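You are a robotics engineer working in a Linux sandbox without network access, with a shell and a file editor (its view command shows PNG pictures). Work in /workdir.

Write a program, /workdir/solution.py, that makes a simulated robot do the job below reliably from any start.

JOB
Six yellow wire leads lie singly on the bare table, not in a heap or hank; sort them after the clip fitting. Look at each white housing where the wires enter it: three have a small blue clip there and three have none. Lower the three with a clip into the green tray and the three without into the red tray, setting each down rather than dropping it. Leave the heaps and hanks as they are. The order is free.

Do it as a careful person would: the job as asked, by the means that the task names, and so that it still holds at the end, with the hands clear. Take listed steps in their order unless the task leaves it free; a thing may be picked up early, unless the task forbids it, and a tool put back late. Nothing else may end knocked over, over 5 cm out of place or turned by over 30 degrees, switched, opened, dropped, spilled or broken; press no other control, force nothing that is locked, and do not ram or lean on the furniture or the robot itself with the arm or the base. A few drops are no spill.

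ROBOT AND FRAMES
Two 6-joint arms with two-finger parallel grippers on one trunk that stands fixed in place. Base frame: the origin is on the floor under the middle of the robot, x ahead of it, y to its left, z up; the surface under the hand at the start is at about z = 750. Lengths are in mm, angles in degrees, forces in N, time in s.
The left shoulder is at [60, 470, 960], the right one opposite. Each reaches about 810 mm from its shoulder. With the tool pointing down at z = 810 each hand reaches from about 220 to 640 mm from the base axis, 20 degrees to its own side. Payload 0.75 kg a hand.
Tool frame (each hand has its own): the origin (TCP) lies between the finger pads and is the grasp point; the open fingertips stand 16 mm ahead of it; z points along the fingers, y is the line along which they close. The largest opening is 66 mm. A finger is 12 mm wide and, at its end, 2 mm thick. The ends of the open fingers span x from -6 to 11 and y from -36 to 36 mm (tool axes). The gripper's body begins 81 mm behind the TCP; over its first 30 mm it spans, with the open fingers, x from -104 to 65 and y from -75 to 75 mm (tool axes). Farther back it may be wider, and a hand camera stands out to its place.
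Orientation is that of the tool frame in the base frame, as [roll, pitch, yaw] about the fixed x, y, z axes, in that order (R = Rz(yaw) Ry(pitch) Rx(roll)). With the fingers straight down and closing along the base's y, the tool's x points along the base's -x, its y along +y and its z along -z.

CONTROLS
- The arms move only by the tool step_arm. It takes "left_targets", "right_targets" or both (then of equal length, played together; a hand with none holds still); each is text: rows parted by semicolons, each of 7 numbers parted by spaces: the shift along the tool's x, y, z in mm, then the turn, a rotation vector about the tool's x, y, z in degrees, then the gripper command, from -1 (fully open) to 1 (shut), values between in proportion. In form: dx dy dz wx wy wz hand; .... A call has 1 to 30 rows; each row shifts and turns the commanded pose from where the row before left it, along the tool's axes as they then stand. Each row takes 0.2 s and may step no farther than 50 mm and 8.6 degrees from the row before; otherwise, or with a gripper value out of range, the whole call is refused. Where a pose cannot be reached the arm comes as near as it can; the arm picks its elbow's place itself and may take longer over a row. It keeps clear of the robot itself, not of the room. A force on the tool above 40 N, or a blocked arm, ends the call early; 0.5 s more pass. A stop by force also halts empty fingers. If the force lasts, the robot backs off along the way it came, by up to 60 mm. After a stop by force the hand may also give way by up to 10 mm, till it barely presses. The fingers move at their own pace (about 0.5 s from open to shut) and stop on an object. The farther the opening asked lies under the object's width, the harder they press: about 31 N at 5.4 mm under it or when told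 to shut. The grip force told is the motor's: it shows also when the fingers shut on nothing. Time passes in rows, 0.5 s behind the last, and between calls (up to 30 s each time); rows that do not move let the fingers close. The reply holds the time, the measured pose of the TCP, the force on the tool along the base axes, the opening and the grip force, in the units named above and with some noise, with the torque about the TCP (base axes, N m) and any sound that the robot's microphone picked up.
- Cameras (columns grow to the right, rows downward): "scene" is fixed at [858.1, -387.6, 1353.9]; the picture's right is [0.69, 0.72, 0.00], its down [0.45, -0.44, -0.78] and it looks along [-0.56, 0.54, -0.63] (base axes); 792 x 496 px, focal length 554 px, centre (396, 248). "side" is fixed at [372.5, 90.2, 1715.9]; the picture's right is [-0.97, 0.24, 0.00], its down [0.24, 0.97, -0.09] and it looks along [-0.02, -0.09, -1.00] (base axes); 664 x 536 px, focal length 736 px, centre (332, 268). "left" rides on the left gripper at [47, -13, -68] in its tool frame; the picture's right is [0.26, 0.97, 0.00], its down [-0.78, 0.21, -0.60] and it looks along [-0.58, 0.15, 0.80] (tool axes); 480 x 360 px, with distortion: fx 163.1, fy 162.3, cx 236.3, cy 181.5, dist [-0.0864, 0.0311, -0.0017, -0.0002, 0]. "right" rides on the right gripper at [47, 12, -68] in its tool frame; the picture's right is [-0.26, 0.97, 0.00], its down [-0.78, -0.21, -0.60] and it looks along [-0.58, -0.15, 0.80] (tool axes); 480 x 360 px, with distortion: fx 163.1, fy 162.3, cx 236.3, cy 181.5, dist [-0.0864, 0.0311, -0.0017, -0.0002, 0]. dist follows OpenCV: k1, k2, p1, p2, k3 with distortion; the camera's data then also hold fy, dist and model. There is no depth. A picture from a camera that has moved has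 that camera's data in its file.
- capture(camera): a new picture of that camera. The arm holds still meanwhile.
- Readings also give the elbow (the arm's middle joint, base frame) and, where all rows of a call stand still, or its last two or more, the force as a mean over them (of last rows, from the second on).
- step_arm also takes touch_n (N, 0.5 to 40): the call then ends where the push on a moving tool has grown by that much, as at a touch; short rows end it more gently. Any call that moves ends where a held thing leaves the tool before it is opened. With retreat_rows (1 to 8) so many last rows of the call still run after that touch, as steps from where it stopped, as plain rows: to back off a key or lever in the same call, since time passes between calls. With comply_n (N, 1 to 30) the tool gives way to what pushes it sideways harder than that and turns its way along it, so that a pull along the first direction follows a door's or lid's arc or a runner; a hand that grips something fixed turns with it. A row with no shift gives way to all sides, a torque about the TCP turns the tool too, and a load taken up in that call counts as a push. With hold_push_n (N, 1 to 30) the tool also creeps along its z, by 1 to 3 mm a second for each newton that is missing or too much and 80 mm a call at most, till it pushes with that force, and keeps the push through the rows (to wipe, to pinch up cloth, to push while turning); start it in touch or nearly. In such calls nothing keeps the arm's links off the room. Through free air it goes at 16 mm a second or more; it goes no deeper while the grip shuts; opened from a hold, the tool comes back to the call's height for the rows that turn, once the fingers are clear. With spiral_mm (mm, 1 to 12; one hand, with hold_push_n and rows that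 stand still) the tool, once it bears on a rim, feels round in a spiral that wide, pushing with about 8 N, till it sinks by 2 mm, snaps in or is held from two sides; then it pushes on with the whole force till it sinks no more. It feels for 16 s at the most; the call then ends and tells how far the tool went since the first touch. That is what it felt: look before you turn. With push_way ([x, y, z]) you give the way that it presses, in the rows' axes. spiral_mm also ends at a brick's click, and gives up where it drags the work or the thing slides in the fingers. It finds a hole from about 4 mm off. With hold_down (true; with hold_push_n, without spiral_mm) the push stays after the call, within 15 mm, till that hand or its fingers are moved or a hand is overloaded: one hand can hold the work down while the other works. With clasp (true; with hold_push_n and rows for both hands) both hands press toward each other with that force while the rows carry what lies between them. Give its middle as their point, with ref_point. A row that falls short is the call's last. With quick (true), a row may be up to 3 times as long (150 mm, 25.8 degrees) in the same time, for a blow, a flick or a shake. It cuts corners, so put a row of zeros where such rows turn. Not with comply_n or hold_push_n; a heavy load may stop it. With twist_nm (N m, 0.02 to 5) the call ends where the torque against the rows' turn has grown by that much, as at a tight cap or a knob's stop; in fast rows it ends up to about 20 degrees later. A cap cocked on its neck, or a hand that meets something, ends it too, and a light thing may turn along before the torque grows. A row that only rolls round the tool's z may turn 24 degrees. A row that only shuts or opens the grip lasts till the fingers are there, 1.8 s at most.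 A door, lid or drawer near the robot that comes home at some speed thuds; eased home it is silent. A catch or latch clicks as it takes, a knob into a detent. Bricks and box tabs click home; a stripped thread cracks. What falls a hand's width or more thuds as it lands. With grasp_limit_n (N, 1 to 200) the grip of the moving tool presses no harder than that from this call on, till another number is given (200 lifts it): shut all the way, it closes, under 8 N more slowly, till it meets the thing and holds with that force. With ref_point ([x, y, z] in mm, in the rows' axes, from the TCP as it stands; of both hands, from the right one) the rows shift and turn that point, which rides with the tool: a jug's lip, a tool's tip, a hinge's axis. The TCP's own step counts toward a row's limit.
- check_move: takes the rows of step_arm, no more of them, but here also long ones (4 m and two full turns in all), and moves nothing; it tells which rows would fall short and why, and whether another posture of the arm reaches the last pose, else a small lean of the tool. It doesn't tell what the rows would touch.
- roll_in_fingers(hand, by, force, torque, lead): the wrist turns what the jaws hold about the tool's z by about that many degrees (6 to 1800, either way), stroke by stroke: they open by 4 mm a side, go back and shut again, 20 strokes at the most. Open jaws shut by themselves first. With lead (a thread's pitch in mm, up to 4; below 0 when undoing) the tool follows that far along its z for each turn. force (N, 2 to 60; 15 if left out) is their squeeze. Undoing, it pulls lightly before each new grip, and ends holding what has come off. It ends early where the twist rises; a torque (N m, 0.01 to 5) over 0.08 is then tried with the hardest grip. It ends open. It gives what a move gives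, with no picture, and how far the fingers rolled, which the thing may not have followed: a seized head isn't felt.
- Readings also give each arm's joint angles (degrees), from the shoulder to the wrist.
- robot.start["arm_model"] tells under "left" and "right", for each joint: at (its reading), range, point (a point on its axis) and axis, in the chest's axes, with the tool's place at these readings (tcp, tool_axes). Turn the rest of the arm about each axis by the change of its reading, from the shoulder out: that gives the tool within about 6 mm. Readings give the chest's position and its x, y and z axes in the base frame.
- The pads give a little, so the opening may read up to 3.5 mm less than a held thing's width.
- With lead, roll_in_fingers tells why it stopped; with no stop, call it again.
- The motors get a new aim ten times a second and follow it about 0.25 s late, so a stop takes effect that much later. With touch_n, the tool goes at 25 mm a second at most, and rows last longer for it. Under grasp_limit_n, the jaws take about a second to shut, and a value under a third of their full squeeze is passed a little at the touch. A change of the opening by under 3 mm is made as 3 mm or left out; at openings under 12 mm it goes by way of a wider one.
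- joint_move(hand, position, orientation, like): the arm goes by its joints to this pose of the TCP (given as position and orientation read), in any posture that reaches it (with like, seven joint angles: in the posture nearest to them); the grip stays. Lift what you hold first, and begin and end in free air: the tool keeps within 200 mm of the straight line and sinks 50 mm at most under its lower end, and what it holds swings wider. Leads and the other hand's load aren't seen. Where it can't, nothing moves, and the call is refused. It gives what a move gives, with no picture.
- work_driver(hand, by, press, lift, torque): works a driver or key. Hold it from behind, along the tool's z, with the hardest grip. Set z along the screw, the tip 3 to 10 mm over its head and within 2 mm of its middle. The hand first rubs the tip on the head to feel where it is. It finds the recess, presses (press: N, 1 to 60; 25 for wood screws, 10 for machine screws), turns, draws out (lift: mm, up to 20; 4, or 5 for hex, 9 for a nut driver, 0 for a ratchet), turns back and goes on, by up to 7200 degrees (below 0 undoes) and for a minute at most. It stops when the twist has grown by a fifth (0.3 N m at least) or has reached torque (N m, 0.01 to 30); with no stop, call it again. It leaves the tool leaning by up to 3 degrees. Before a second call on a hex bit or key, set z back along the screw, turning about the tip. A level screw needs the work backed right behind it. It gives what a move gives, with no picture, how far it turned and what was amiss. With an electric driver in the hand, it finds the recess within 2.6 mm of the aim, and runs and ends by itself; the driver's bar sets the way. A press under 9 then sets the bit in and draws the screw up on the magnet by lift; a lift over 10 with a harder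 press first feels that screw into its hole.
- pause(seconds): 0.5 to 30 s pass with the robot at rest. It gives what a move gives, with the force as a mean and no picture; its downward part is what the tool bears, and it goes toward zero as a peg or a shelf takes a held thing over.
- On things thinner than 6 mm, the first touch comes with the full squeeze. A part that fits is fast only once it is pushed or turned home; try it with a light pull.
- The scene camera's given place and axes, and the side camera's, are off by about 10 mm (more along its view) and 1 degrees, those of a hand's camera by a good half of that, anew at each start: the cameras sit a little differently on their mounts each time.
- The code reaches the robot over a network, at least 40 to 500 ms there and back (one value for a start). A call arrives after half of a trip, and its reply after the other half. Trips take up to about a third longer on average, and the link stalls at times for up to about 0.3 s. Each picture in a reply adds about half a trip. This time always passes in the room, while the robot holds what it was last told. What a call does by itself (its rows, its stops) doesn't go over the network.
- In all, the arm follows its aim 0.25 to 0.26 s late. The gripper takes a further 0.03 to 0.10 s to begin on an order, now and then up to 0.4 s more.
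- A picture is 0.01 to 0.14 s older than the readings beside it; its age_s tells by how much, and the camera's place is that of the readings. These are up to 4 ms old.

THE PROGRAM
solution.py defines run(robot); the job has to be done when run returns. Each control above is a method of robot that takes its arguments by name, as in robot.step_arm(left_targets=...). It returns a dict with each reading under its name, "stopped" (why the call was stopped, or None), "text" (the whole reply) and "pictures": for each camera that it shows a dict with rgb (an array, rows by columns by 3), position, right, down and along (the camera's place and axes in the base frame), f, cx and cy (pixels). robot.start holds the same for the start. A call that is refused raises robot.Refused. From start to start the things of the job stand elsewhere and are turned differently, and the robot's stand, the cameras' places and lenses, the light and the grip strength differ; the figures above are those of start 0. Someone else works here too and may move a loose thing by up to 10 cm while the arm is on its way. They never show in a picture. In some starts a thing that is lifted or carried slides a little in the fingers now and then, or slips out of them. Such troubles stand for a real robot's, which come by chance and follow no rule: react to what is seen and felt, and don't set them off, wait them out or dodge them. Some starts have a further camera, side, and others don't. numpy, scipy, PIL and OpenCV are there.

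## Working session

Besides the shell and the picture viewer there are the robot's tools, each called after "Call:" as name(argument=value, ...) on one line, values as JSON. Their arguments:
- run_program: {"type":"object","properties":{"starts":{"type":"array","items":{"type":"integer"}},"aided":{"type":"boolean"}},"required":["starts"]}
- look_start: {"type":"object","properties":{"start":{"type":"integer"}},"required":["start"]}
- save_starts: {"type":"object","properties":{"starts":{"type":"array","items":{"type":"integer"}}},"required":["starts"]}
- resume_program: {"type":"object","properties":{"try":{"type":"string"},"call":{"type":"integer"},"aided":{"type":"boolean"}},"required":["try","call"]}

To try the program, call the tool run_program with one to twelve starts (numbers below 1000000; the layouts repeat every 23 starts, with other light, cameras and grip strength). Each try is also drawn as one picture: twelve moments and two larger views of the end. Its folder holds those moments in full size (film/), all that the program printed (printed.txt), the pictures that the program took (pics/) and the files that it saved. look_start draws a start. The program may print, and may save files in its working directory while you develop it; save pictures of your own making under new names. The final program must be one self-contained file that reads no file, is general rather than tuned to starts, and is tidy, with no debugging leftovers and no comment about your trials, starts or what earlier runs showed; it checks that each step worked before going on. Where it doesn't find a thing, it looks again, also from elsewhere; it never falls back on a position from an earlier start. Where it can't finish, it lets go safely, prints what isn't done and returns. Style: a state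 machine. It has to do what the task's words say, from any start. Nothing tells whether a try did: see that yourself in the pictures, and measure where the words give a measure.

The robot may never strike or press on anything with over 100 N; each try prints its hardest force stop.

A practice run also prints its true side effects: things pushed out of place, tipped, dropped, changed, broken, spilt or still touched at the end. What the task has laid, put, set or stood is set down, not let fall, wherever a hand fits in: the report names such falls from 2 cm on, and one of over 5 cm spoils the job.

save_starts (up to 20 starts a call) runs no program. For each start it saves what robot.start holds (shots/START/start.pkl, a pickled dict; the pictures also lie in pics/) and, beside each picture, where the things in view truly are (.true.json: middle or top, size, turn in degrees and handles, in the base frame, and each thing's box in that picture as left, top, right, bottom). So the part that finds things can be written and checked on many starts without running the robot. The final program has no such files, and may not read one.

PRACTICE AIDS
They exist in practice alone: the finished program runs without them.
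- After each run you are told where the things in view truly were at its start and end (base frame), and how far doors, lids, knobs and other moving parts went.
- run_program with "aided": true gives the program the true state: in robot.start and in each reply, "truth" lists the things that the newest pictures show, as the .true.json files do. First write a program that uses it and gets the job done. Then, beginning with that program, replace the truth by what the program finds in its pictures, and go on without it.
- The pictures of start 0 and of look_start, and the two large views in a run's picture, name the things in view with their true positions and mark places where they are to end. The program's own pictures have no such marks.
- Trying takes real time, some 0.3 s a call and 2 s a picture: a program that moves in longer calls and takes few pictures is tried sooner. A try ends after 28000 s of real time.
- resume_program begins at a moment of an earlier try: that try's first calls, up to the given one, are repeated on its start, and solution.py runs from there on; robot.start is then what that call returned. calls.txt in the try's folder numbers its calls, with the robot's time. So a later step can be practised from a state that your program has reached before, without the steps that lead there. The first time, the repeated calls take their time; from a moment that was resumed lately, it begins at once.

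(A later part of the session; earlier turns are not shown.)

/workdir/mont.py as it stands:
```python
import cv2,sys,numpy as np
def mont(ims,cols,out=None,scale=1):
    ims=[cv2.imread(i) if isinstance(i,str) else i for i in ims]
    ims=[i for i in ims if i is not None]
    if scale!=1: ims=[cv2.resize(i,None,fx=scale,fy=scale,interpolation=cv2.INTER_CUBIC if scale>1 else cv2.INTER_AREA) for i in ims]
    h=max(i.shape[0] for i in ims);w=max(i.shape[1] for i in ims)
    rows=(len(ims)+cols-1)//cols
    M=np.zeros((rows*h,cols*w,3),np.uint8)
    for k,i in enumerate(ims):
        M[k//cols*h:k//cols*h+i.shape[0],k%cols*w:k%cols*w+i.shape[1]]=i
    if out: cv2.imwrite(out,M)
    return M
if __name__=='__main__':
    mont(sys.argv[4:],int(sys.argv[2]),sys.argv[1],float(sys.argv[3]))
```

View /workdir/v/a.png

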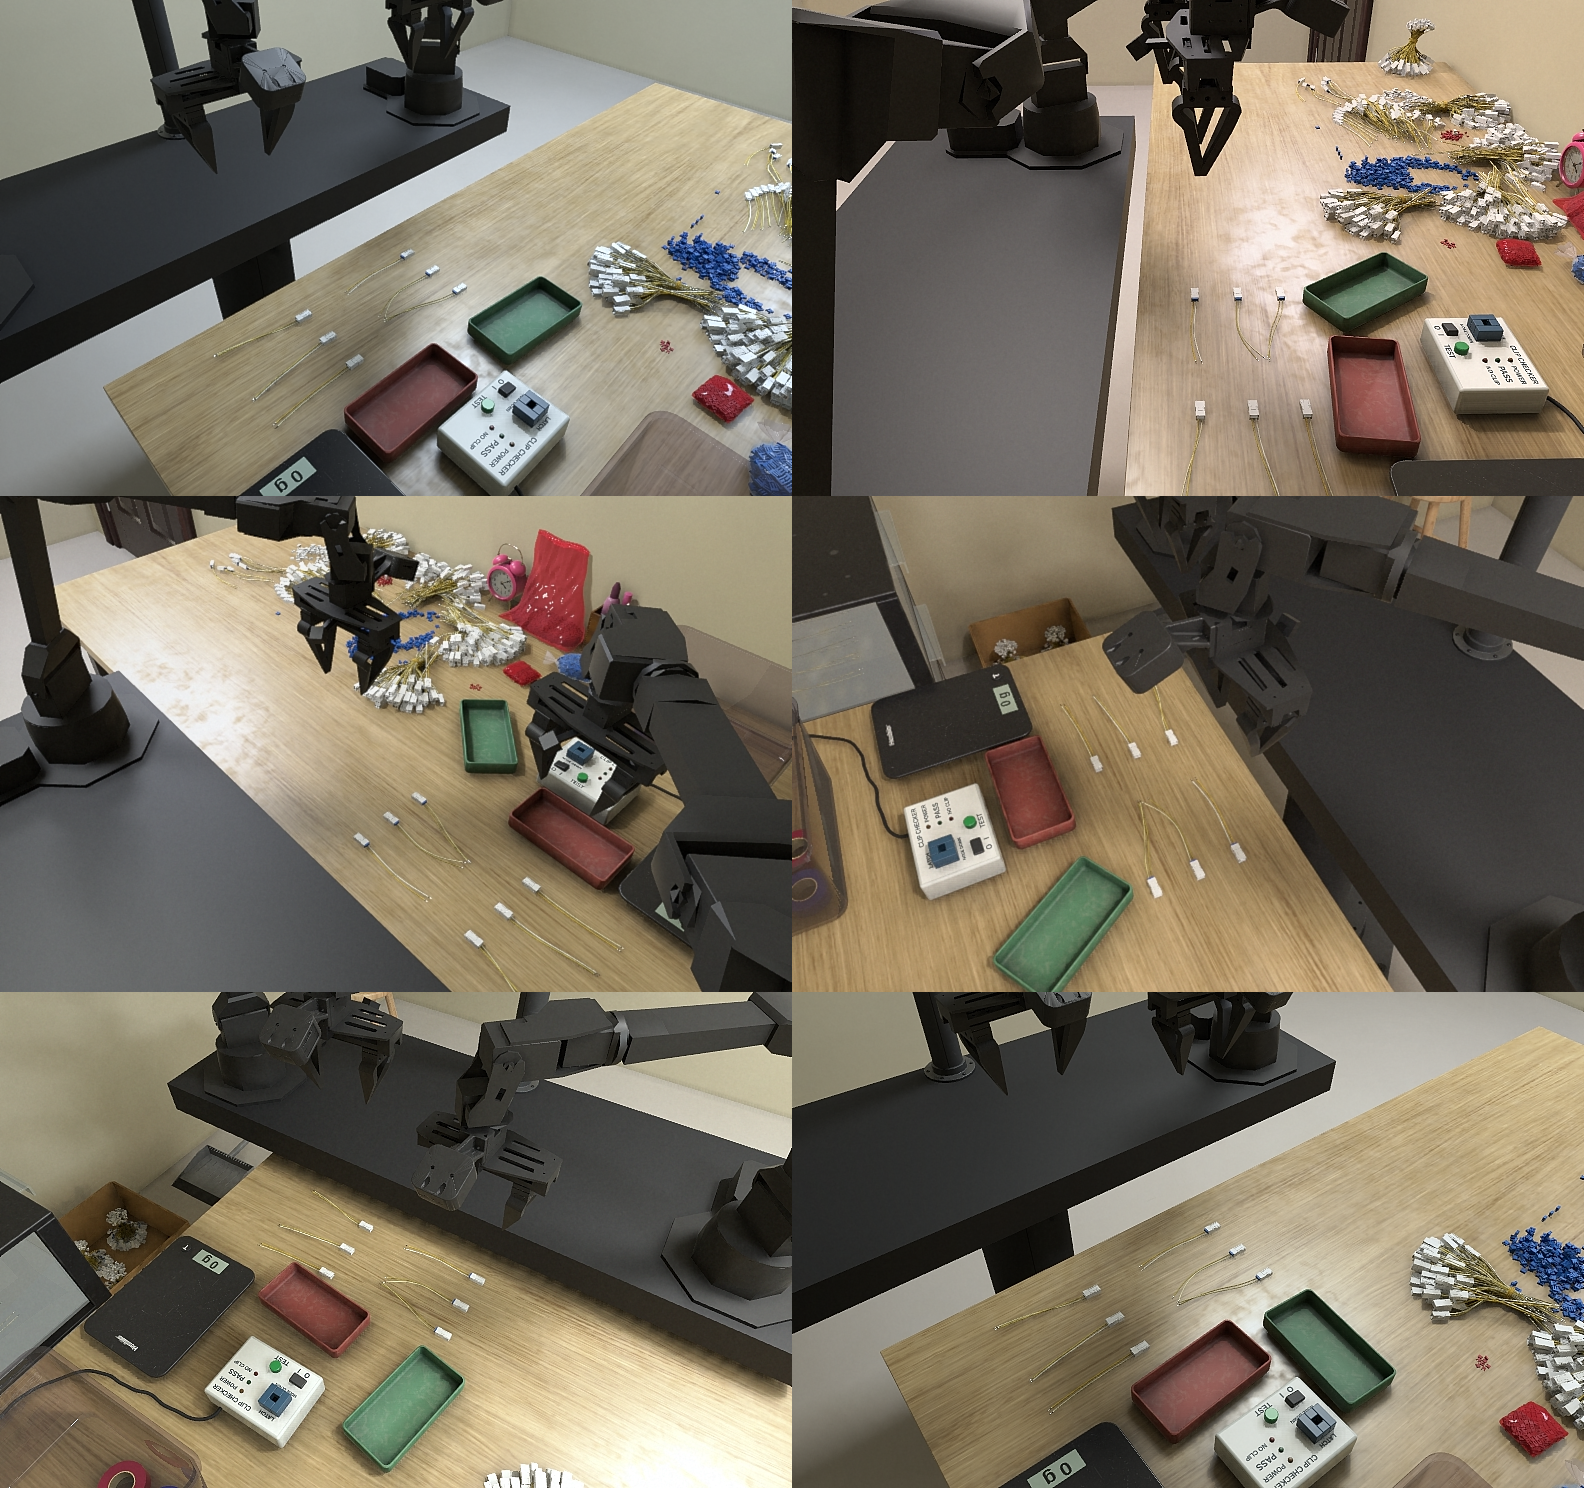

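View /workdir/v/b.png

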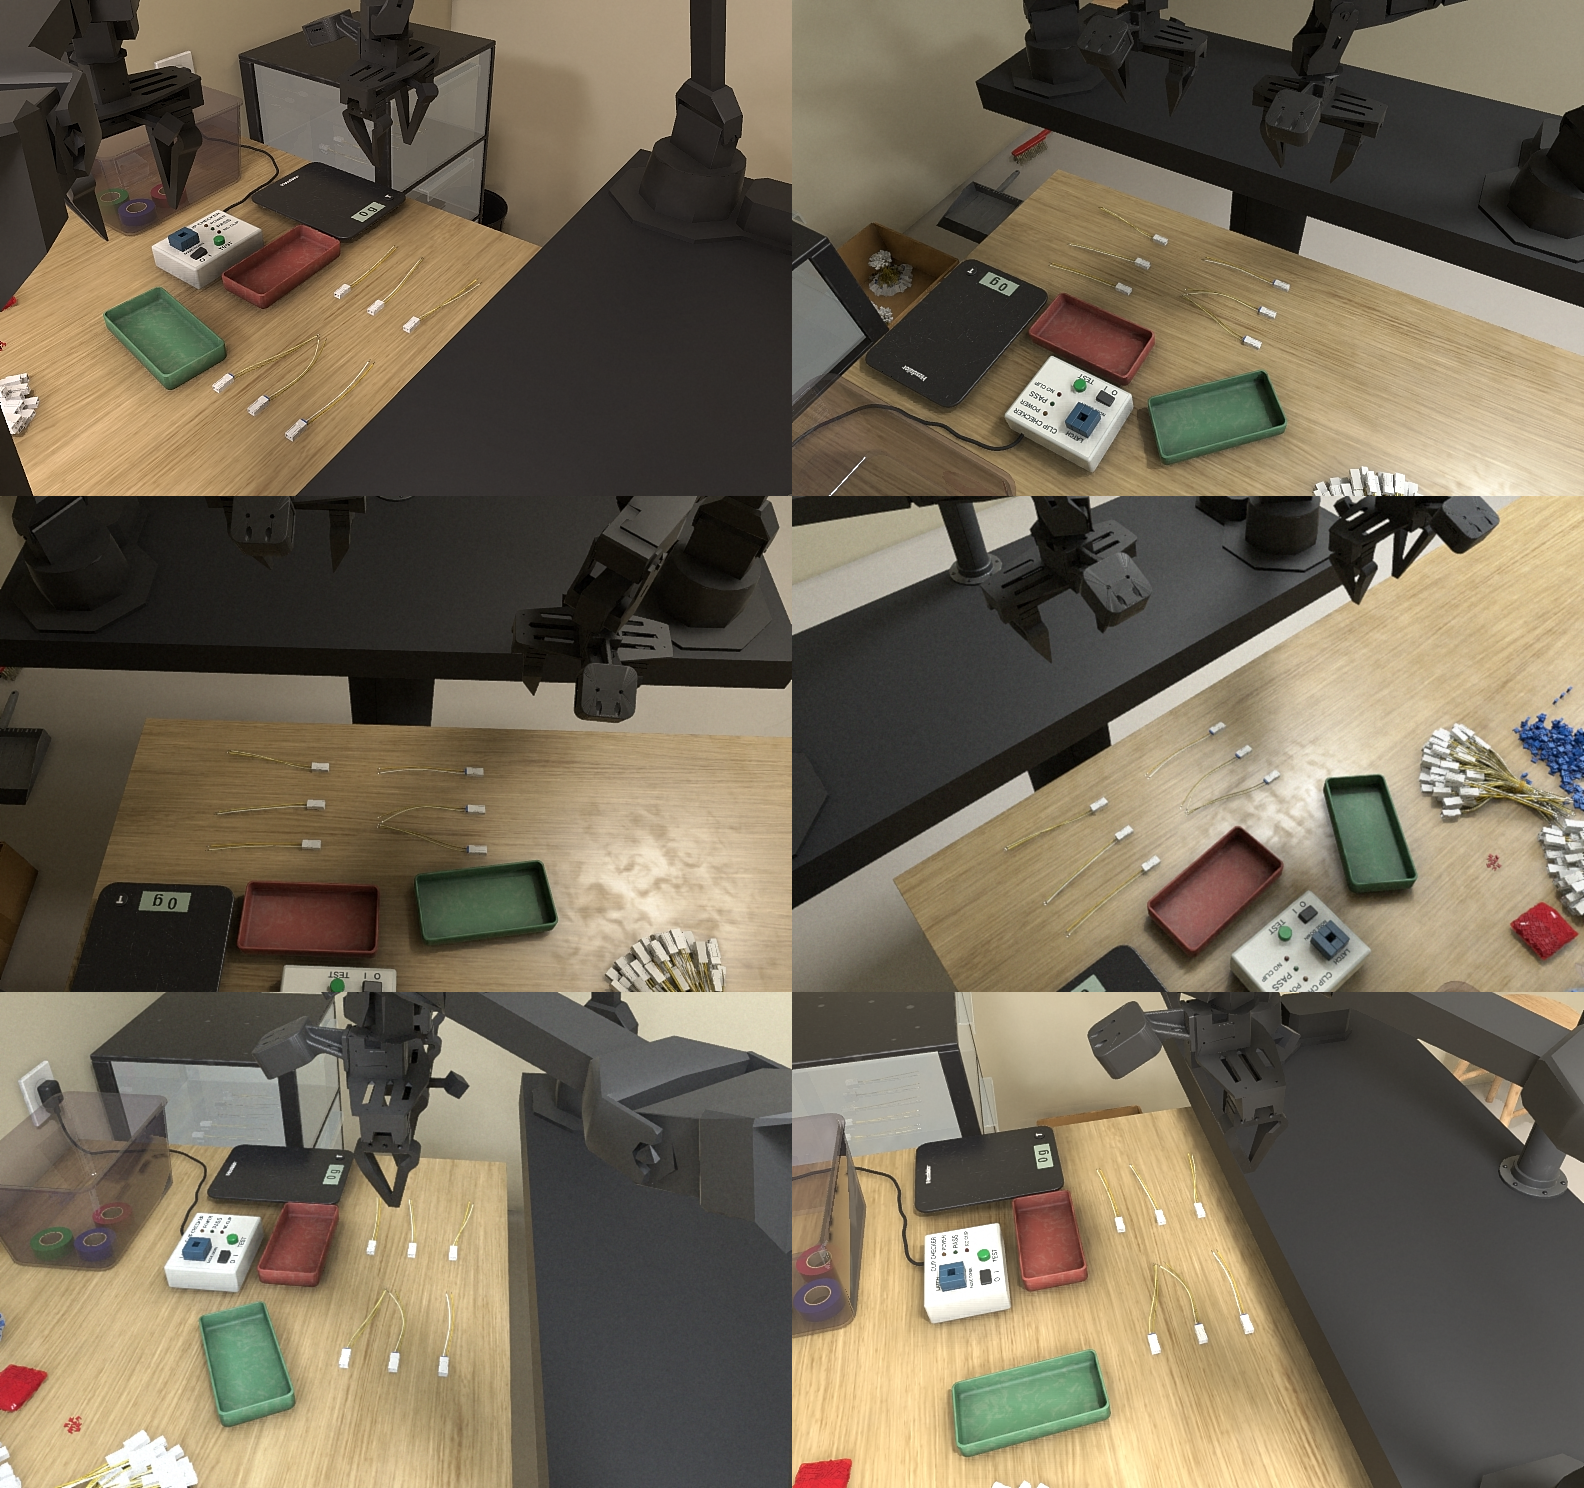

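Call:
save_starts(starts=[12,13,14,15,16,17,18,19,20,21,22])

```text
shots/12: start.pkl, pics/000_scene.true.json, pics/000_right.true.json, pics/000_left.true.json, pics/000_side.true.json
shots/13: start.pkl, pics/000_scene.true.json, pics/000_right.true.json, pics/000_left.true.json, pics/000_side.true.json
shots/14: start.pkl, pics/000_scene.true.json, pics/000_right.true.json, pics/000_left.true.json, pics/000_side.true.json
shots/15: start.pkl, pics/000_scene.true.json, pics/000_right.true.json, pics/000_left.true.json, pics/000_side.true.json
shots/16: start.pkl, pics/000_scene.true.json, pics/000_right.true.json, pics/000_left.true.json, pics/000_side.true.json
shots/17: start.pkl, pics/000_scene.true.json, pics/000_right.true.json, pics/000_left.true.json, pics/000_side.true.json
shots/18: start.pkl, pics/000_scene.true.json, pics/000_right.true.json, pics/000_left.true.json, pics/000_side.true.json
shots/19: start.pkl, pics/000_scene.true.json, pics/000_right.true.json, pics/000_left.true.json, pics/000_side.true.json
shots/20: start.pkl, pics/000_scene.true.json, pics/000_right.true.json, pics/000_left.true.json, pics/000_side.true.json
shots/21: start.pkl, pics/000_scene.true.json, pics/000_right.true.json, pics/000_left.true.json, pics/000_side.true.json
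shots/22: start.pkl, pics/000_scene.true.json, pics/000_right.true.json, pics/000_left.true.json, pics/000_side.true.json
```

```bash
cd /workdir && python3 - <<'E'
import cv2
from mont import mont
a=cv2.imread('shots/1/pics/000_scene.png')[270:496,380:640]
b=cv2.imread('shots/0/pics/000_side.png')[170:400,180:410]
mont([a,b],2,'v/a.png',3.4)
import json,pickle,glob
for s in range(12,23):
    T={}
    for f in glob.glob(f'shots/{s}/pics/*.true.json'):
        for t in json.load(open(f))['things']:
            T[(t['name'],tuple(t['centre']))]=t
    st=pickle.load(open(f'shots/{s}/start.pkl','rb'))
    print(s,list(st['pictures']),st['left_position'],st['right_position'],st['pictures']['scene']['position'],st['pictures']['scene']['f'],st['pictures'].get('side',{}).get('position'),st['pictures']['left']['f'])
    print('    ',[(k[0][:4],k[1][:2],T[k].get('yaw')) for k in sorted(T) if 'finished' in k[0] or 'tray' in k[0]])
E
```

```text
12 ['scene', 'right', 'left', 'side'] [308.7, 174.3, 1076.3] [322.7, -144.7, 1045.6] [ 826.5 -348.  1368.3] 578.0 [ 440.8   45.9 1699.1] 163.1
     [('fini', (280.0, -88.0), 0.0), ('fini', (280.0, 132.0), 0.0), ('fini', (340.0, -88.0), 0.0), ('fini', (340.0, 132.0), 0.0), ('fini', (400.0, -88.0), 0.0), ('fini', (400.0, 132.0), 0.0), ('pass', (506.0, 143.0), 56.0), ('rewo', (503.0, -77.0), -90.0)]
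13 ['scene', 'right', 'left', 'side'] [278.5, 82.8, 1053.5] [329.6, -129.7, 1054.1] [ 832.3  529.  1745.9] 681.4 [ 516.8   12.8 1670.7] 163.1
     [('fini', (280.0, -138.0), 0.0), ('fini', (280.0, 82.0), 0.0), ('fini', (340.0, -138.0), 0.0), ('fini', (340.0, 82.0), 0.0), ('fini', (400.0, -138.0), 0.0), ('fini', (400.0, 82.0), 0.0), ('pass', (524.0, 59.0), -8.0), ('rewo', (489.0, -104.0), 84.0)]
14 ['scene', 'right', 'left', 'side'] [358.9, 214.9, 995.7] [323.1, -143.7, 1038.9] [ 869.2  244.2 1466. ] 535.8 [ 271.5   81.7 1708.9] 163.1
     [('fini', (280.0, -88.0), 0.0), ('fini', (280.0, 132.0), 0.0), ('fini', (340.0, -88.0), 0.0), ('fini', (340.0, 132.0), 0.0), ('fini', (400.0, -88.0), 0.0), ('fini', (400.0, 132.0), 0.0), ('pass', (549.0, 163.0), -146.0), ('rewo', (503.0, -77.0), -90.0)]
15 ['scene', 'right', 'left', 'side'] [391.2, 240.8, 1002.8] [349.8, -51.5, 960.5] [ 866.    71.4 1485.8] 552.8 [  38.4   15.9 1649.9] 163.1
     [('fini', (280.0, -38.0), 0.0), ('fini', (280.0, 182.0), 0.0), ('fini', (340.0, -38.0), 0.0), ('fini', (340.0, 182.0), 0.0), ('fini', (400.0, -38.0), 0.0), ('fini', (400.0, 182.0), 0.0), ('pass', (534.0, 185.0), 120.0), ('rewo', (503.0, -27.0), -90.0)]
16 ['scene', 'right', 'left', 'side'] [338.9, 102.1, 1021.2] [311.9, -168.1, 1092.4] [ 507.3 -690.6 1317.7] 665.1 [  35.4   45.1 2038.7] 163.1
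     [('fini', (230.0, -138.0), 0.0), ('fini', (230.0, 82.0), 0.0), ('fini', (290.0, -138.0), 0.0), ('fini', (290.0, 82.0), 0.0), ('fini', (350.0, -138.0), 0.0), ('fini', (350.0, 82.0), 0.0), ('pass', (512.0, 91.0), 180.0), ('rewo', (453.0, -127.0), -90.0)]
17 ['scene', 'right', 'left', 'side'] [383.7, 165.2, 961.5] [270.6, -104.3, 1063.2] [ 793.2 -159.6 1509.5] 565.4 [ 402.4 -322.  1996.3] 163.1
     [('fini', (280.0, -88.0), 0.0), ('fini', (280.0, 132.0), 0.0), ('fini', (340.0, -88.0), 0.0), ('fini', (340.0, 132.0), 0.0), ('fini', (400.0, -88.0), 0.0), ('fini', (400.0, 132.0), 0.0), ('pass', (517.0, 129.0), 1.0), ('rewo', (503.0, -77.0), -90.0)]
18 ['scene', 'right', 'left', 'side'] [348.8, 230.9, 1012.3] [280.0, -74.6, 1045.8] [ 817.5 -672.1 1599.6] 681.4 [ 679.1   95.1 1978.5] 163.1
     [('fini', (230.0, -88.0), 0.0), ('fini', (230.0, 132.0), 0.0), ('fini', (290.0, -88.0), 0.0), ('fini', (290.0, 132.0), 0.0), ('fini', (350.0, -88.0), 0.0), ('fini', (350.0, 132.0), 0.0), ('pass', (464.0, 157.0), -136.0), ('rewo', (453.0, -77.0), -90.0)]
19 ['scene', 'right', 'left', 'side'] [324.6, 143.2, 1056.0] [365.8, -202.4, 1003.5] [ 860.9  -12.2 1559.6] 516.9 [ 440.3   54.3 2064.3] 163.1
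     [('fini', (330.0, -138.0), 0.0), ('fini', (330.0, 82.0), 0.0), ('fini', (390.0, -138.0), 0.0), ('fini', (390.0, 82.0), 0.0), ('fini', (450.0, -138.0), 0.0), ('fini', (450.0, 82.0), 0.0), ('pass', (606.0, 108.0), -174.0), ('rewo', (553.0, -127.0), -90.0)]
20 ['scene', 'right', 'left', 'side'] [328.5, 132.1, 990.5] [278.9, -79.9, 1085.2] [ 747.7 -497.  1366.2] 679.9 [ 202.1  133.  1722.6] 163.1
     [('fini', (230.0, -88.0), 0.0), ('fini', (230.0, 132.0), 0.0), ('fini', (290.0, -88.0), 0.0), ('fini', (290.0, 132.0), 0.0), ('fini', (350.0, -88.0), 0.0), ('fini', (350.0, 132.0), 0.0), ('pass', (559.0, 144.0), 24.0), ('rewo', (453.0, -77.0), -90.0)]
21 ['scene', 'right', 'left', 'side'] [357.8, 216.7, 1017.9] [280.7, -72.3, 1060.7] [ 650.7  490.  1534.3] 610.1 [ 524.4 -122.  1663.3] 163.1
     [('fini', (330.0, -38.0), 0.0), ('fini', (330.0, 182.0), 0.0), ('fini', (390.0, -38.0), 0.0), ('fini', (390.0, 182.0), 0.0), ('fini', (450.0, -38.0), 0.0), ('fini', (450.0, 182.0), 0.0), ('pass', (568.0, 209.0), -152.0), ('rewo', (553.0, -27.0), -90.0)]
22 ['scene', 'right', 'left', 'side'] [370.2, 195.6, 1029.0] [328.5, -131.8, 1014.1] [ 681.1 -210.  1570.8] 560.7 [  93.3   29.4 1684.4] 163.1
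     [('fini', (280.0, -88.0), 0.0), ('fini', (280.0, 132.0), 0.0), ('fini', (340.0, -88.0), 0.0), ('fini', (340.0, 132.0), 0.0), ('fini', (400.0, -88.0), 0.0), ('fini', (400.0, 132.0), 0.0), ('pass', (499.0, 143.0), -122.0), ('rewo', (503.0, -77.0), -90.0)]
```

View /workdir/v/a.png

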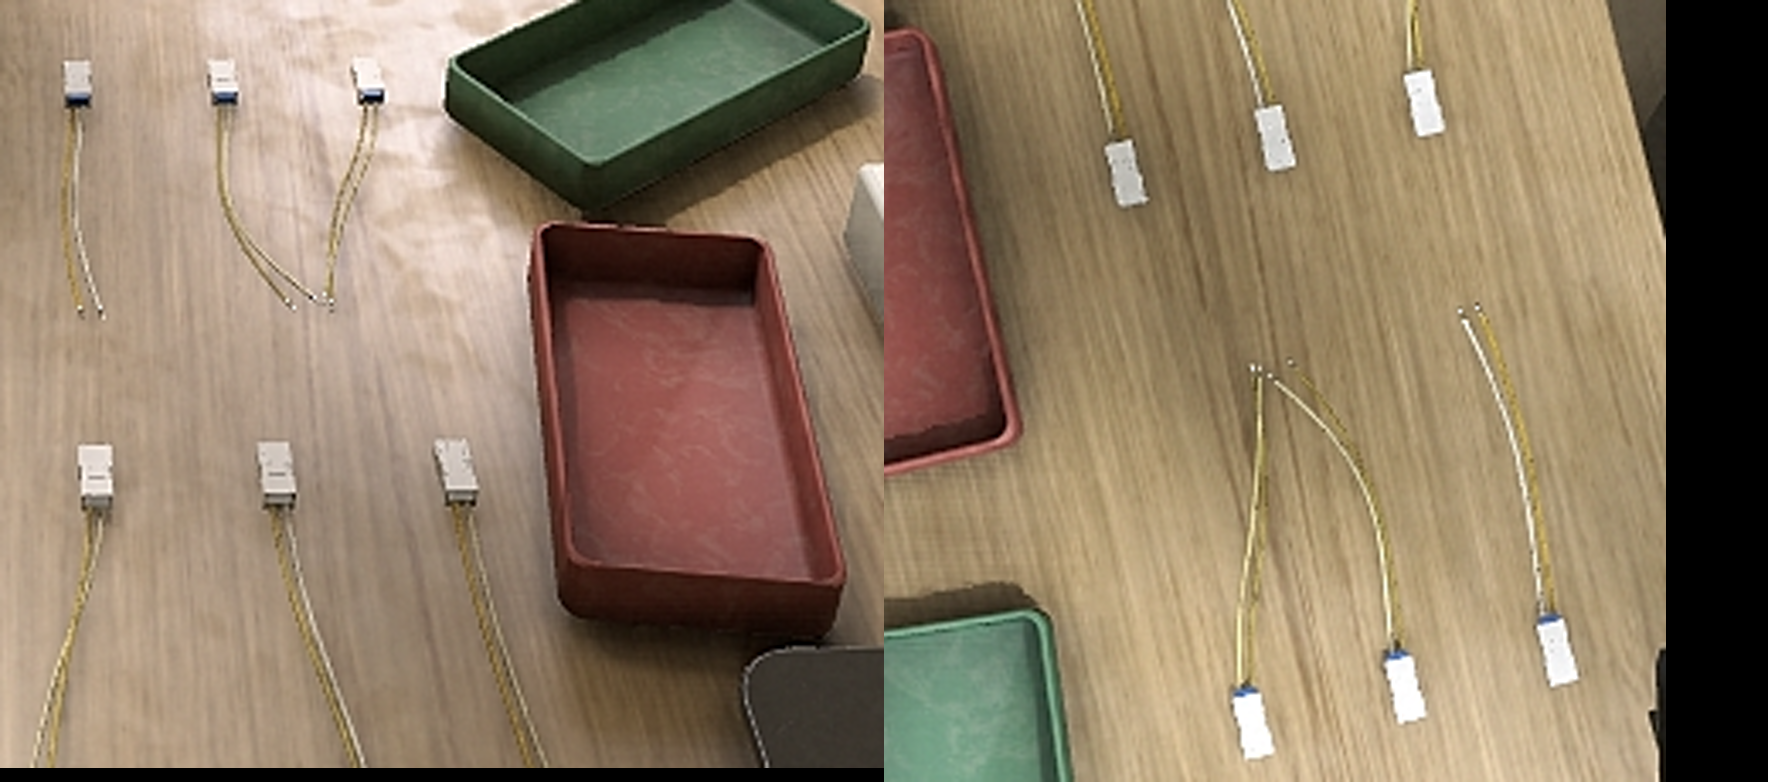

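```bash
cd /workdir && cat > solution.py <<'E'
import numpy as np, pickle
from scipy.spatial.transform import Rotation as Rot
LOG=[]
def pose(r,h):
    return np.array(r[h+'_position'],float), Rot.from_euler('xyz',r[h+'_orientation'],degrees=True).as_matrix()
def down(yaw):
    return Rot.from_euler('xyz',[180,0,yaw],degrees=True).as_matrix()
def rows(p0,R0,p1,R1,g,step=40,turn=8,hold=0):
    rv=Rot.from_matrix(R0.T@R1).as_rotvec(degrees=True)
    n=int(max(1,np.ceil(np.linalg.norm(p1-p0)/step),np.ceil(np.linalg.norm(rv)/turn)))
    out=[];R=R0
    for i in range(n):
        d=R.T@(p1-p0)/n
        out.append([*d,*(rv/n),g]); R=R@Rot.from_rotvec(rv/n,degrees=True).as_matrix()
    out+= [[0]*6+[g]]*hold
    return '; '.join(' '.join('%.3f'%v for v in r) for r in out)
def run(robot):
    S={'r':robot.start}
    LOG.append(('start',robot.start))
    def note(tag,r,h):
        S['r']=r; LOG.append((tag,r))
        print(tag,'t',r['clock'],r[h+'_position'],r[h+'_orientation'],r[h+'_contact_force'],r[h+'_grip_width'],r[h+'_finger_force'],r['stopped'],list(r['pictures']))
    def go(h,p,yaw,w,tag='',hold=0,step=40,**k):
        p0,R0=pose(S['r'],h)
        r=robot.step_arm(**{h+'_targets':rows(p0,R0,np.array(p,float),down(yaw),1-w/33,hold=hold,step=step)},**k)
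        note(f'{tag} go {h} {np.round(p,1)} {yaw} {w}',r,h)
    def grip(h,w,**k):
        r=robot.step_arm(**{h+'_targets':f'0 0 0 0 0 0 {1-w/33};0 0 0 0 0 0 {1-w/33}'},**k)
        note(f'grip {w}',r,h)
    try:
        h='right'
        go(h,[390,-100,900],-90,66)
        print(S['r']['text'])
        grip(h,66); grip(h,40); grip(h,20); grip(h,0); grip(h,36)
        go(h,[390,-88,850],-90,36)
        go(h,[390,-88,810],-90,36)
        note('pause',robot.pause(seconds=1),h)
        note('cap',robot.capture(camera=h),h)
        go(h,[390,-88,785],-90,36)
        go(h,[390,-88,755],-90,36,touch_n=5,step=4)
        print(S['r']['text'])
        grip(h,0)
        go(h,[390,-88,810],-90,0)
        note('cap',robot.capture(camera='scene'),h)
        note('cap',robot.capture(camera='side'),h)
        go(h,[553,-20,810],-90,0)
        note('cap',robot.capture(camera='scene'),h)
        go(h,[553,-20,755],-90,0,touch_n=5,step=4)
        note('cap',robot.capture(camera='scene'),h)
        grip(h,22)
        go(h,[553,-20,850],-90,22)
        print(S['r']['truth'])
    finally:
        pickle.dump(LOG,open('log.pkl','wb'))
E
```

```text
(no output)
```

Call:
run_program(starts=[0], aided=true)

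```text
start 0: the program crashed; ended at 14 s after 10 calls; force stops 0; side effects: none; picture: runs/003_start0/film.png
truly, at the start (base frame, mm): finished wire lead middle [450.0, 132.0, 754.0], turned 0.0 degrees; pass tray middle [565.0, 148.0, 763.0], turned -95.0 degrees; finished wire lead middle [450.0, -88.0, 754.0], turned 0.0 degrees; rework tray middle [553.0, -77.0, 763.0], turned -90.0 degrees; finished wire lead middle [390.0, 132.0, 754.0], turned 0.0 degrees; finished wire lead middle [390.0, -88.0, 754.0], turned 0.0 degrees; finished wire lead middle [330.0, 132.0, 754.0], turned 0.0 degrees; finished wire lead middle [330.0, -88.0, 754.0], turned 0.0 degrees; parts scale tare button middle [539.0, -314.0, 769.0], slid to -0.0 (shut 0.0, open 2.0); checker test key middle [638.0, -35.0, 794.0], slid to -0.0 (shut 0.0, open 3.0); checker power switch middle [638.0, 3.0, 791.0], turned to -12.0 degrees (shut -12.0, open 12.0); parts scale middle [625.0, -259.0, 759.0], turned -90.0 degrees
truly, at the end (base frame, mm): finished wire lead middle [450.0, 132.0, 754.0], turned 0.0 degrees; pass tray middle [565.0, 148.0, 763.0], turned -95.0 degrees; finished wire lead middle [450.0, -88.0, 754.0], turned 0.0 degrees; rework tray middle [553.0, -77.0, 763.0], turned -90.0 degrees; finished wire lead middle [390.0, 132.0, 754.0], turned 0.0 degrees; finished wire lead middle [390.0, -88.0, 754.0], turned 0.0 degrees; finished wire lead middle [330.0, 132.0, 754.0], turned 0.0 degrees; finished wire lead middle [330.0, -88.0, 754.0], turned 0.0 degrees; checker test key middle [638.0, -35.0, 794.0], slid to -0.0 (shut 0.0, open 3.0); checker power switch middle [638.0, 3.0, 791.0], turned to -12.0 degrees (shut -12.0, open 12.0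); parts scale tare button middle [539.0, -314.0, 769.0], slid to -0.0 (shut 0.0, open 2.0); clip checker middle [665.0, -35.0, 778.0], turned -90.0 degrees; parts scale middle [625.0, -259.0, 759.0], turned -90.0 degrees
truly, parts that move: parts scale tare button slides from 0 (shut) to 2 (open) mm: -0 at the start, -0 to -0 on the way, -0 at the end; checker test key slides from 0 (shut) to 3 (open) mm: -0 at the start, -0 to -0 on the way, -0 at the end; checker power switch turns from -12 (shut) to 12 (open) degrees: -12 at the start, -12 to -12 on the way, -12 at the end
 go right [ 390 -100  900] -90 66 t 3.1 [388.3, -101.4, 902.5] [-180.0, 0.0, -90.3] [-12.6, -13.9, -1.0] 66.1 0.0 None []
clock: 3.1
left_position: [301.8, 186.5, 1079.6]
left_orientation: [179.4, -0.4, 179.9]
left_contact_force: [1.9, -1.8, 2.3]
left_ft_torque: [-0.02, 0.08, -0.03]
left_grip_width: 66.1
left_finger_force: 0.2
left_joint angles: [49.6, 3.2, 0.0, 82.4, 0.0, 95.2, 49.5]
left_elbow: [109.1, 411.9, 1256.0]
right_position: [388.3, -101.4, 902.5]
right_orientation: [-180.0, 0.0, -90.3]
right_contact_force: [-12.6, -13.9, -1.0]
right_ft_torque: [-0.23, 0.18, -0.05]
right_grip_width: 66.1
right_finger_force: 0.0
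right_joint angles: [48.3, 31.0, 0.0, 75.3, 0.0, 73.7, -41.4]
right_elbow: [197.0, -317.1, 1186.9]
right joints allow a turn about the tool's z of: [210.0, -130.0]
chest position: [0.0, -0.0, 960.0]
chest axes: [[1.0, 0.0, 0.0], [0.0, 1.0, 0.0], [0.0, 0.0, 1.0]]
grip 66 t 4.2 [388.6, -101.2, 902.5] [-179.9, 0.1, -90.0] [-12.7, -12.1, -0.9] 66.1 0.0 None []
grip 40 t 5.5 [389.4, -100.4, 902.9] [-179.8, 0.2, -90.0] [-13.8, -15.1, -1.8] 40.0 0.1 None []
grip 20 t 6.8 [389.7, -100.3, 903.0] [-179.8, 0.2, -90.0] [-10.8, -10.8, -0.8] 20.0 0.0 None []
grip 0 t 8.2 [389.8, -100.2, 903.0] [-179.8, 0.2, -90.0] [-3.8, -2.1, 3.1] 0.0 24.5 None []
grip 36 t 9.6 [389.9, -100.2, 902.9] [-179.8, 0.2, -90.0] [-4.0, -2.9, 2.9] 36.0 0.1 None []
 go right [390 -88 850] -90 36 t 10.7 [391.1, -87.7, 855.4] [-179.8, 0.2, -90.1] [-2.1, -2.8, 3.7] 36.0 0.1 None []
 go right [390 -88 810] -90 36 t 11.8 [392.9, -85.5, 809.9] [-179.7, 0.3, -90.1] [3.9, 4.2, 5.2] 36.0 0.0 None []
pause t 13.6 [392.6, -85.9, 808.5] [-179.7, 0.3, -90.1] [3.5, 3.2, 5.0] 36.0 0.1 None []
Traceback (most recent call last):
  File "solution.py", line 38, in run
    note('cap',robot.capture(camera=h),h)
    ~~~~^^^^^^^^^^^^^^^^^^^^^^^^^^^^^^^^^
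  File "solution.py", line 22, in note
    print(tag,'t',r['clock'],r[h+'_position'],r[h+'_orientation'],r[h+'_contact_force'],r[h+'_grip_width'],r[h+'_finger_force'],r['stopped'],list(r['pictures']))
                  ~^^^^^^^^^
KeyError: 'clock'
```

```bash
cd /workdir && ls -R runs/003_start0 | head -40 && cat runs/003_start0/calls.txt | cut -c1-200 && python3 - <<'E'
import pickle
L=pickle.load(open('runs/003_start0/log.pkl','rb'))
r=L[-1][1]
print(r.keys()); print(r['text']); print({k:v for k,v in r['pictures']['right'].items() if k!='rgb'}); print(r['truth'])
print(L[-2][1].keys())
E
python3 - <<'E'
s=open('/workdir/solution.py').read()
s=s.replace("""        S['r']=r; LOG.append((tag,r))
""","""        LOG.append((tag,r))
        if 'clock' not in r: return
        S['r']=r
        LOG.append(('cap',robot.capture(camera=h)))
""")
open('/workdir/solution.py','w').write(s)
E
```

```text
runs/003_start0:
calls.txt
film
film.png
log.pkl
pics
printed.txt
solution.py

runs/003_start0/film:
00_0s.png
01_0s.png
02_6s.png
03_6s.png
04_6s.png
05_6s.png
06_11s.png
07_11s.png
08_11s.png
09_11s.png
10_14s.png
11_14s.png

runs/003_start0/pics:
000_left.json
000_left.png
000_right.json
000_right.png
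000_scene.json
000_scene.png
000_side.json
000_side.png
012_right.json
012_right.png
1 3.1 s step_arm
2 4.2 s step_arm
3 5.5 s step_arm
4 6.8 s step_arm
5 8.2 s step_arm
6 9.6 s step_arm
7 10.7 s step_arm
8 11.8 s step_arm
9 13.6 s pause
10 13.9 s capture
dict_keys(['stopped', 'text', 'taken', 'truth', 'pictures'])
taken
{'position': array([ 379.2, -132.9,  875.8]), 'right': array([-0.9661,  0.258 , -0.0033]), 'down': array([0.204 , 0.7717, 0.6024]), 'along': array([ 0.158 ,  0.5813, -0.7982]), 'f': 163.1, 'cx': 236.3, 'cy': 181.5, 'fy': 162.3, 'dist': array([-0.0864,  0.0311, -0.0017, -0.0002,  0.    ]), 'model': 'radial', 'age_s': 0.125}
[{'name': 'finished wire lead', 'centre': [450.0, 132.0, 754.0], 'size': [11.0, 8.0, 24.0], 'yaw': 0.0, 'tilt': 90, 'foot_top_z': [750.0, 758.0]}, {'name': 'pass tray', 'centre': [565.0, 148.0, 763.0], 'size': [166.0, 85.0, 26.0], 'yaw': -95.0, 'tilt': 0, 'foot_top_z': [750.0, 776.0]}, {'name': 'finished wire lead', 'centre': [450.0, -88.0, 754.0], 'size': [11.0, 8.0, 24.0], 'yaw': 0.0, 'tilt': 90, 'foot_top_z': [750.0, 758.0]}, {'name': 'rework tray', 'centre': [553.0, -77.0, 763.0], 'size': [166.0, 85.0, 26.0], 'yaw': -90.0, 'tilt': 0, 'foot_top_z': [750.0, 776.0]}, {'name': 'finished wire lead', 'centre': [390.0, 132.0, 754.0], 'size': [11.0, 8.0, 24.0], 'yaw': 0.0, 'tilt': 90, 'foot_top_z': [750.0, 758.0]}, {'name': 'finished wire lead', 'centre': [390.0, -88.0, 754.0], 'size': [11.0, 8.0, 24.0], 'yaw': 0.0, 'tilt': 90, 'foot_top_z': [750.0, 758.0]}, {'name': 'finished wire lead', 'centre': [330.0, 132.0, 754.0], 'size': [11.0, 8.0, 24.0], 'yaw': 0.0, 'tilt': 90, 'foot_top_z': [750.0, 758.0]}, {'name': 'finished wire lead', 'centre': [330.0, -88.0, 754.0], 'size': [11.0, 8.0, 24.0], 'yaw': 0.0, 'tilt': 89, 'foot_top_z': [750.0, 758.0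]}, {'name': 'checker test key', 'centre': [638.0, -35.0, 794.0], 'moves': 'slides', 'axis': [0.0, 0.0, -1.0], 'now': -0.0, 'shut_open': [0.0, 3.0]}, {'name': 'checker power switch', 'centre': [638.0, 3.0, 791.0], 'moves': 'turns', 'axis': [1.0, 0.0, 0.0], 'pivot': [638.0, 3.0, 790.0], 'now': -12.0, 'shut_open': [-12.0, 12.0]}, {'name': 'parts scale tare button', 'centre': [539.0, -314.0, 769.0], 'handles': [[539.0, -314.0, 771.0]], 'moves': 'slides', 'axis': [0.0, 0.0, -1.0], 'now': -0.0, 'shut_open': [0.0, 2.0]}, {'name': 'clip checker', 'centre': [665.0, -35.0, 778.0], 'size': [130.0, 100.0, 57.0], 'yaw': -90.0, 'tilt': 0, 'foot_top_z': [750.0, 807.0]}, {'name': 'parts scale', 'centre': [625.0, -259.0, 759.0], 'size': [170.0, 220.0, 18.0], 'yaw': -90.0, 'tilt': 0, 'foot_top_z': [750.0, 768.0]}]
dict_keys(['stopped', 'text', 'clock', 'left_position', 'left_orientation', 'left_contact_force', 'left_mean force', 'left_ft_torque', 'left_grip_width', 'left_finger_force', 'left_joint angles', 'left_elbow', 'right_position', 'right_orientation', 'right_contact_force', 'right_mean force', 'right_ft_torque', 'right_grip_width', 'right_finger_force', 'right_joint angles', 'right_elbow', 'chest position', 'chest axes', 'truth', 'pictures'])
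```

Call:
run_program(starts=[0], aided=true)

```text
start 0: the program ran to its end; ended at 33 s after 39 calls; force stops 0; side effects: lead done was dropped, not set down; picture: runs/004_start0/film.png
truly, at the start (base frame, mm): finished wire lead middle [450.0, 132.0, 754.0], turned 0.0 degrees; pass tray middle [565.0, 148.0, 763.0], turned -95.0 degrees; finished wire lead middle [450.0, -88.0, 754.0], turned 0.0 degrees; rework tray middle [553.0, -77.0, 763.0], turned -90.0 degrees; finished wire lead middle [390.0, 132.0, 754.0], turned 0.0 degrees; finished wire lead middle [390.0, -88.0, 754.0], turned 0.0 degrees; finished wire lead middle [330.0, 132.0, 754.0], turned 0.0 degrees; finished wire lead middle [330.0, -88.0, 754.0], turned 0.0 degrees; parts scale tare button middle [539.0, -314.0, 769.0], slid to -0.0 (shut 0.0, open 2.0); checker test key middle [638.0, -35.0, 794.0], slid to -0.0 (shut 0.0, open 3.0); checker power switch middle [638.0, 3.0, 791.0], turned to -12.0 degrees (shut -12.0, open 12.0); parts scale middle [625.0, -259.0, 759.0], turned -90.0 degrees
truly, at the end (base frame, mm): finished wire lead middle [450.0, 132.0, 754.0], turned 0.0 degrees; pass tray middle [565.0, 148.0, 763.0], turned -95.0 degrees; finished wire lead middle [449.0, -88.0, 754.0], turned 1.0 degrees; rework tray middle [553.0, -77.0, 763.0], turned -90.0 degrees; finished wire lead middle [390.0, 132.0, 754.0], turned 0.0 degrees; finished wire lead middle [461.0, -51.0, 754.0], turned 3.0 degrees; finished wire lead middle [330.0, 132.0, 754.0], turned 0.0 degrees; finished wire lead middle [330.0, -88.0, 754.0], turned 0.0 degrees; checker test key middle [638.0, -35.0, 794.0], slid to -0.0 (shut 0.0, open 3.0); checker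 power switch middle [638.0, 3.0, 791.0], turned to -12.0 degrees (shut -12.0, open 12.0); clip checker middle [665.0, -35.0, 778.0], turned -90.0 degrees; parts scale middle [625.0, -259.0, 759.0], turned -90.0 degrees; parts scale tare button middle [539.0, -314.0, 769.0], slid to -0.0 (shut 0.0, open 2.0); insulating tape roll middle [850.0, -40.0, 763.0], turned -90.0 degrees; flexible wire lead middle [625.0, 309.0, 783.0], turned 122.0 degrees; flexible wire lead middle [651.0, 310.0, 775.0], turned 135.0 degrees
truly, parts that move: parts scale tare button slides from 0 (shut) to 2 (open) mm: -0 at the start, -0 to -0 on the way, -0 at the end; checker test key slides from 0 (shut) to 3 (open) mm: -0 at the start, -0 to -0 on the way, -0 at the end; checker power switch turns from -12 (shut) to 12 (open) degrees: -12 at the start, -12 to -12 on the way, -12 at the end
0 22 t 32.6 [491.5, -42.1, 834.5] [-178.8, 1.6, -89.8] [-8.1, -7.7, 1.2] 22.0 0.0 None []
[{'name': 'finished wire lead', 'centre': [450.0, 132.0, 754.0], 'size': [11.0, 8.0, 24.0], 'yaw': 0.0, 'tilt': 90, 'foot_top_z': [750.0, 758.0]}, {'name': 'pass tray', 'centre': [565.0, 148.0, 763.0], 'size': [166.0, 85.0, 26.0], 'yaw': -95.0, 'tilt': 0, 'foot_top_z': [750.0, 776.0]}, {'name': 'finished wire lead', 'centre': [449.0, -88.0, 754.0], 'size': [11.0, 8.0, 24.0], 'yaw': 1.0, 'tilt': 90, 'foot_top_z': [750.0, 758.0]}, {'name': 'rework tray', 'centre': [553.0, -77.0, 763.0], 'size': [166.0, 85.0, 26.0], 'yaw': -90.0, 'tilt': 0, 'foot_top_z': [750.0, 776.0]}, {'name': 'finished wire lead', 'centre': [390.0, 132.0, 754.0], 'size': [11.0, 8.0, 24.0], 'yaw': 0.0, 'tilt': 90, 'foot_top_z': [750.0, 758.0]}, {'name': 'finished wire lead', 'centre': [461.0, -51.0, 754.0], 'size': [11.0, 8.0, 24.0], 'yaw': 3.0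, 'tilt': 90, 'foot_top_z': [750.0, 758.0]}, {'name': 'finished wire lead', 'centre': [330.0, 132.0, 754.0], 'size': [11.0, 8.0, 24.0], 'yaw': 0.0, 'tilt': 90, 'foot_top_z': [750.0, 758.0]}, {'name': 'finished wire lead', 'centre': [330.0, -88.0, 754.0], 'size': [11.0, 8.0, 24.0], 'yaw': 0.0, 'tilt': 89, 'foot_top_z': [750.0, 758.0]}, {'name': 'checker test key', 'centre': [638.0, -35.0, 794.0], 'moves': 'slides', 'axis': [0.0, 0.0, -1.0], 'now': -0.0, 'shut_open': [0.0, 3.0]}, {'name': 'checker power switch', 'centre': [638.0, 3.0, 791.0], 'moves': 'turns', 'axis': [1.0, 0.0, 0.0], 'pivot': [638.0, 3.0, 790.0], 'now': -12.0, 'shut_open': [-12.0, 12.0]}, {'name': 'clip checker', 'centre': [665.0, -35.0, 778.0], 'size': [130.0, 100.0, 57.0], 'yaw': -90.0, 'tilt': 0, 'foot_top_z': [750.0, 807.0]}, {'name': 'parts scale', 'centre': [625.0, -259.0, 759.0], 'size': [170.0, 220.0, 18.0], 'yaw': -90.0, 'tilt': 0, 'foot_top_z': [750.0, 768.0]}, {'name': 'parts scale tare button', 'centre': [539.0, -314.0, 769.0], 'handles': [[539.0, -314.0, 771.0]], 'moves': 'slides', 'axis': [0.0, 0.0, -1.0], 'now': -0.0, 'shut_open': [0.0, 2.0]}, {'name': 'insulating tape roll', 'centre': [850.0, -40.0, 763.0], 'size': [58.0, 58.0, 18.0], 'yaw': -90.0, 'tilt': 0, 'foot_top_z': [754.0, 772.0]}, {'name': 'flexible wire lead', 'centre': [625.0, 309.0, 783.0], 'size': [11.0, 8.0, 24.0], 'yaw': 122.0, 'tilt': 93, 'foot_top_z': [777.0, 788.0]}, {'name': 'flexible wire lead', 'centre': [651.0, 310.0, 775.0], 'size': [11.0, 8.0, 24.0], 'yaw': 135.0, 'tilt': 89, 'foot_top_z': [770.0, 781.0]}]
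```

```bash
cd /workdir && grep -v "^left\|^\[{\|^chest" runs/004_start0/printed.txt | cut -c1-400 | tail -32; ls runs/004_start0/pics | grep png | tr '\n' ' '; python3 - <<'E'
import pickle,cv2
from mont import mont
L=pickle.load(open('runs/004_start0/log.pkl','rb'))
ims=[r['pictures']['right']['rgb'][...,::-1] for t,r in L[1:] if 'right' in r['pictures']]
print(len(ims))
mont([ims[i] for i in [0,2,4,6,7,10,11,12,13,14,15,17]],3,'v/a.png',1.1)
E
```

```text
right_grip_width: 66.1
right_finger_force: 0.0
right_joint angles: [48.2, 30.9, 0.0, 75.3, 0.0, 73.7, -41.7]
right_elbow: [197.0, -317.1, 1186.9]
right joints allow a turn about the tool's z of: [210.0, -130.0]
grip 66 t 4.6 [389.4, -101.6, 903.0] [-179.9, 0.2, -90.1] [-10.3, -11.6, 0.0] 66.1 0.0 None []
grip 40 t 6.3 [390.2, -101.0, 902.6] [-179.9, 0.2, -90.1] [-12.5, -13.2, -1.5] 40.0 0.1 None []
grip 20 t 8.1 [390.3, -100.7, 902.7] [-179.9, 0.2, -90.1] [-4.5, -5.3, 0.1] 20.0 0.2 None []
grip 0 t 9.7 [390.4, -100.7, 902.7] [-179.8, 0.3, -90.1] [-5.1, -5.4, 0.8] 0.0 24.6 None []
grip 36 t 11.5 [390.5, -100.6, 902.6] [-179.8, 0.3, -90.1] [-5.2, -5.3, 0.4] 36.0 0.1 None []
 go right [390 -88 850] -90 36 t 12.9 [391.7, -86.3, 857.4] [-179.7, 0.4, -90.1] [4.1, 4.0, 5.4] 36.0 0.0 None []
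 go right [390 -88 810] -90 36 t 14.4 [391.4, -86.8, 808.4] [-180.0, 0.1, -89.9] [3.1, 3.3, 5.7] 36.0 0.0 None []
pause t 16.5 [390.5, -87.7, 805.8] [179.9, -0.1, -89.8] [-0.2, -3.4, 3.2] 36.0 0.2 None []
 go right [390 -88 785] -90 36 t 18.2 [391.0, -87.0, 786.6] [-180.0, 0.0, -89.8] [3.5, 2.1, 5.7] 36.0 0.0 None []
 go right [390 -88 755] -90 36 t 20.9 [390.1, -87.8, 766.0] [-179.8, 0.1, -90.6] [0.4, 0.6, 0.5] 35.7 0.0 stopped in row 8 (right hand): the force on the tool changed by as much as was asked; the commanded pose now lies on the row's line, as far along as the tool got []
clock: 20.9
right_position: [390.1, -87.8, 766.0]
right_orientation: [-179.8, 0.1, -90.6]
right_contact_force: [0.4, 0.6, 0.5]
right_ft_torque: [0.21, -0.32, 0.0]
right_grip_width: 35.7
right_finger_force: 0.0
right_joint angles: [49.2, 44.9, 0.0, 78.5, -0.1, 56.5, -40.2]
right_elbow: [226.0, -278.0, 1131.0]
right joints allow a turn about the tool's z of: [210.0, -130.0]
stopped in row 8 (right hand): the force on the tool changed by as much as was asked; the commanded pose now lies on the row's line, as far along as the tool got
grip 0 t 22.8 [390.2, -87.8, 766.0] [-179.8, 0.1, -90.3] [0.4, 0.5, -0.7] 9.9 31.3 None []
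 go right [390 -88 810] -90 0 t 24.3 [385.4, -92.6, 793.1] [178.9, -1.3, -90.1] [-1.9, -2.3, -8.1] 9.9 31.3 None []
 go right [553 -20 810] -90 0 t 27.1 [489.4, -43.7, 826.3] [-179.4, 1.0, -89.8] [-14.3, -13.3, 1.9] 9.9 31.2 None []
 go right [553 -20 755] -90 0 t 29.2 [491.1, -42.7, 833.9] [-178.9, 1.4, -89.8] [-9.9, -8.6, 1.6] 9.9 31.5 stopped in row 2 (right hand): the force on the tool changed by as much as was asked; the commanded pose now lies on the row's line, as far along as the tool got []
grip 22 t 31.2 [491.4, -42.3, 834.4] [-178.8, 1.5, -89.8] [-1.5, -0.8, 3.4] 22.0 0.1 None []
 go right [553 -20 850] -90 22 t 32.6 [491.5, -42.1, 834.5] [-178.8, 1.6, -89.8] [-8.1, -7.7, 1.2] 22.0 0.0 None []
000_left.png 000_right.png 000_scene.png 000_side.png 002_right.png 004_right.png 007_right.png 009_right.png 011_right.png 014_right.png 016_right.png 018_right.png 020_right.png 022_right.png 024_right.png 026_right.png 029_right.png 031_right.png 032_scene.png 033_side.png 035_right.png 036_scene.png 038_right.png 039_scene.png 041_right.png 043_right.png 18
```

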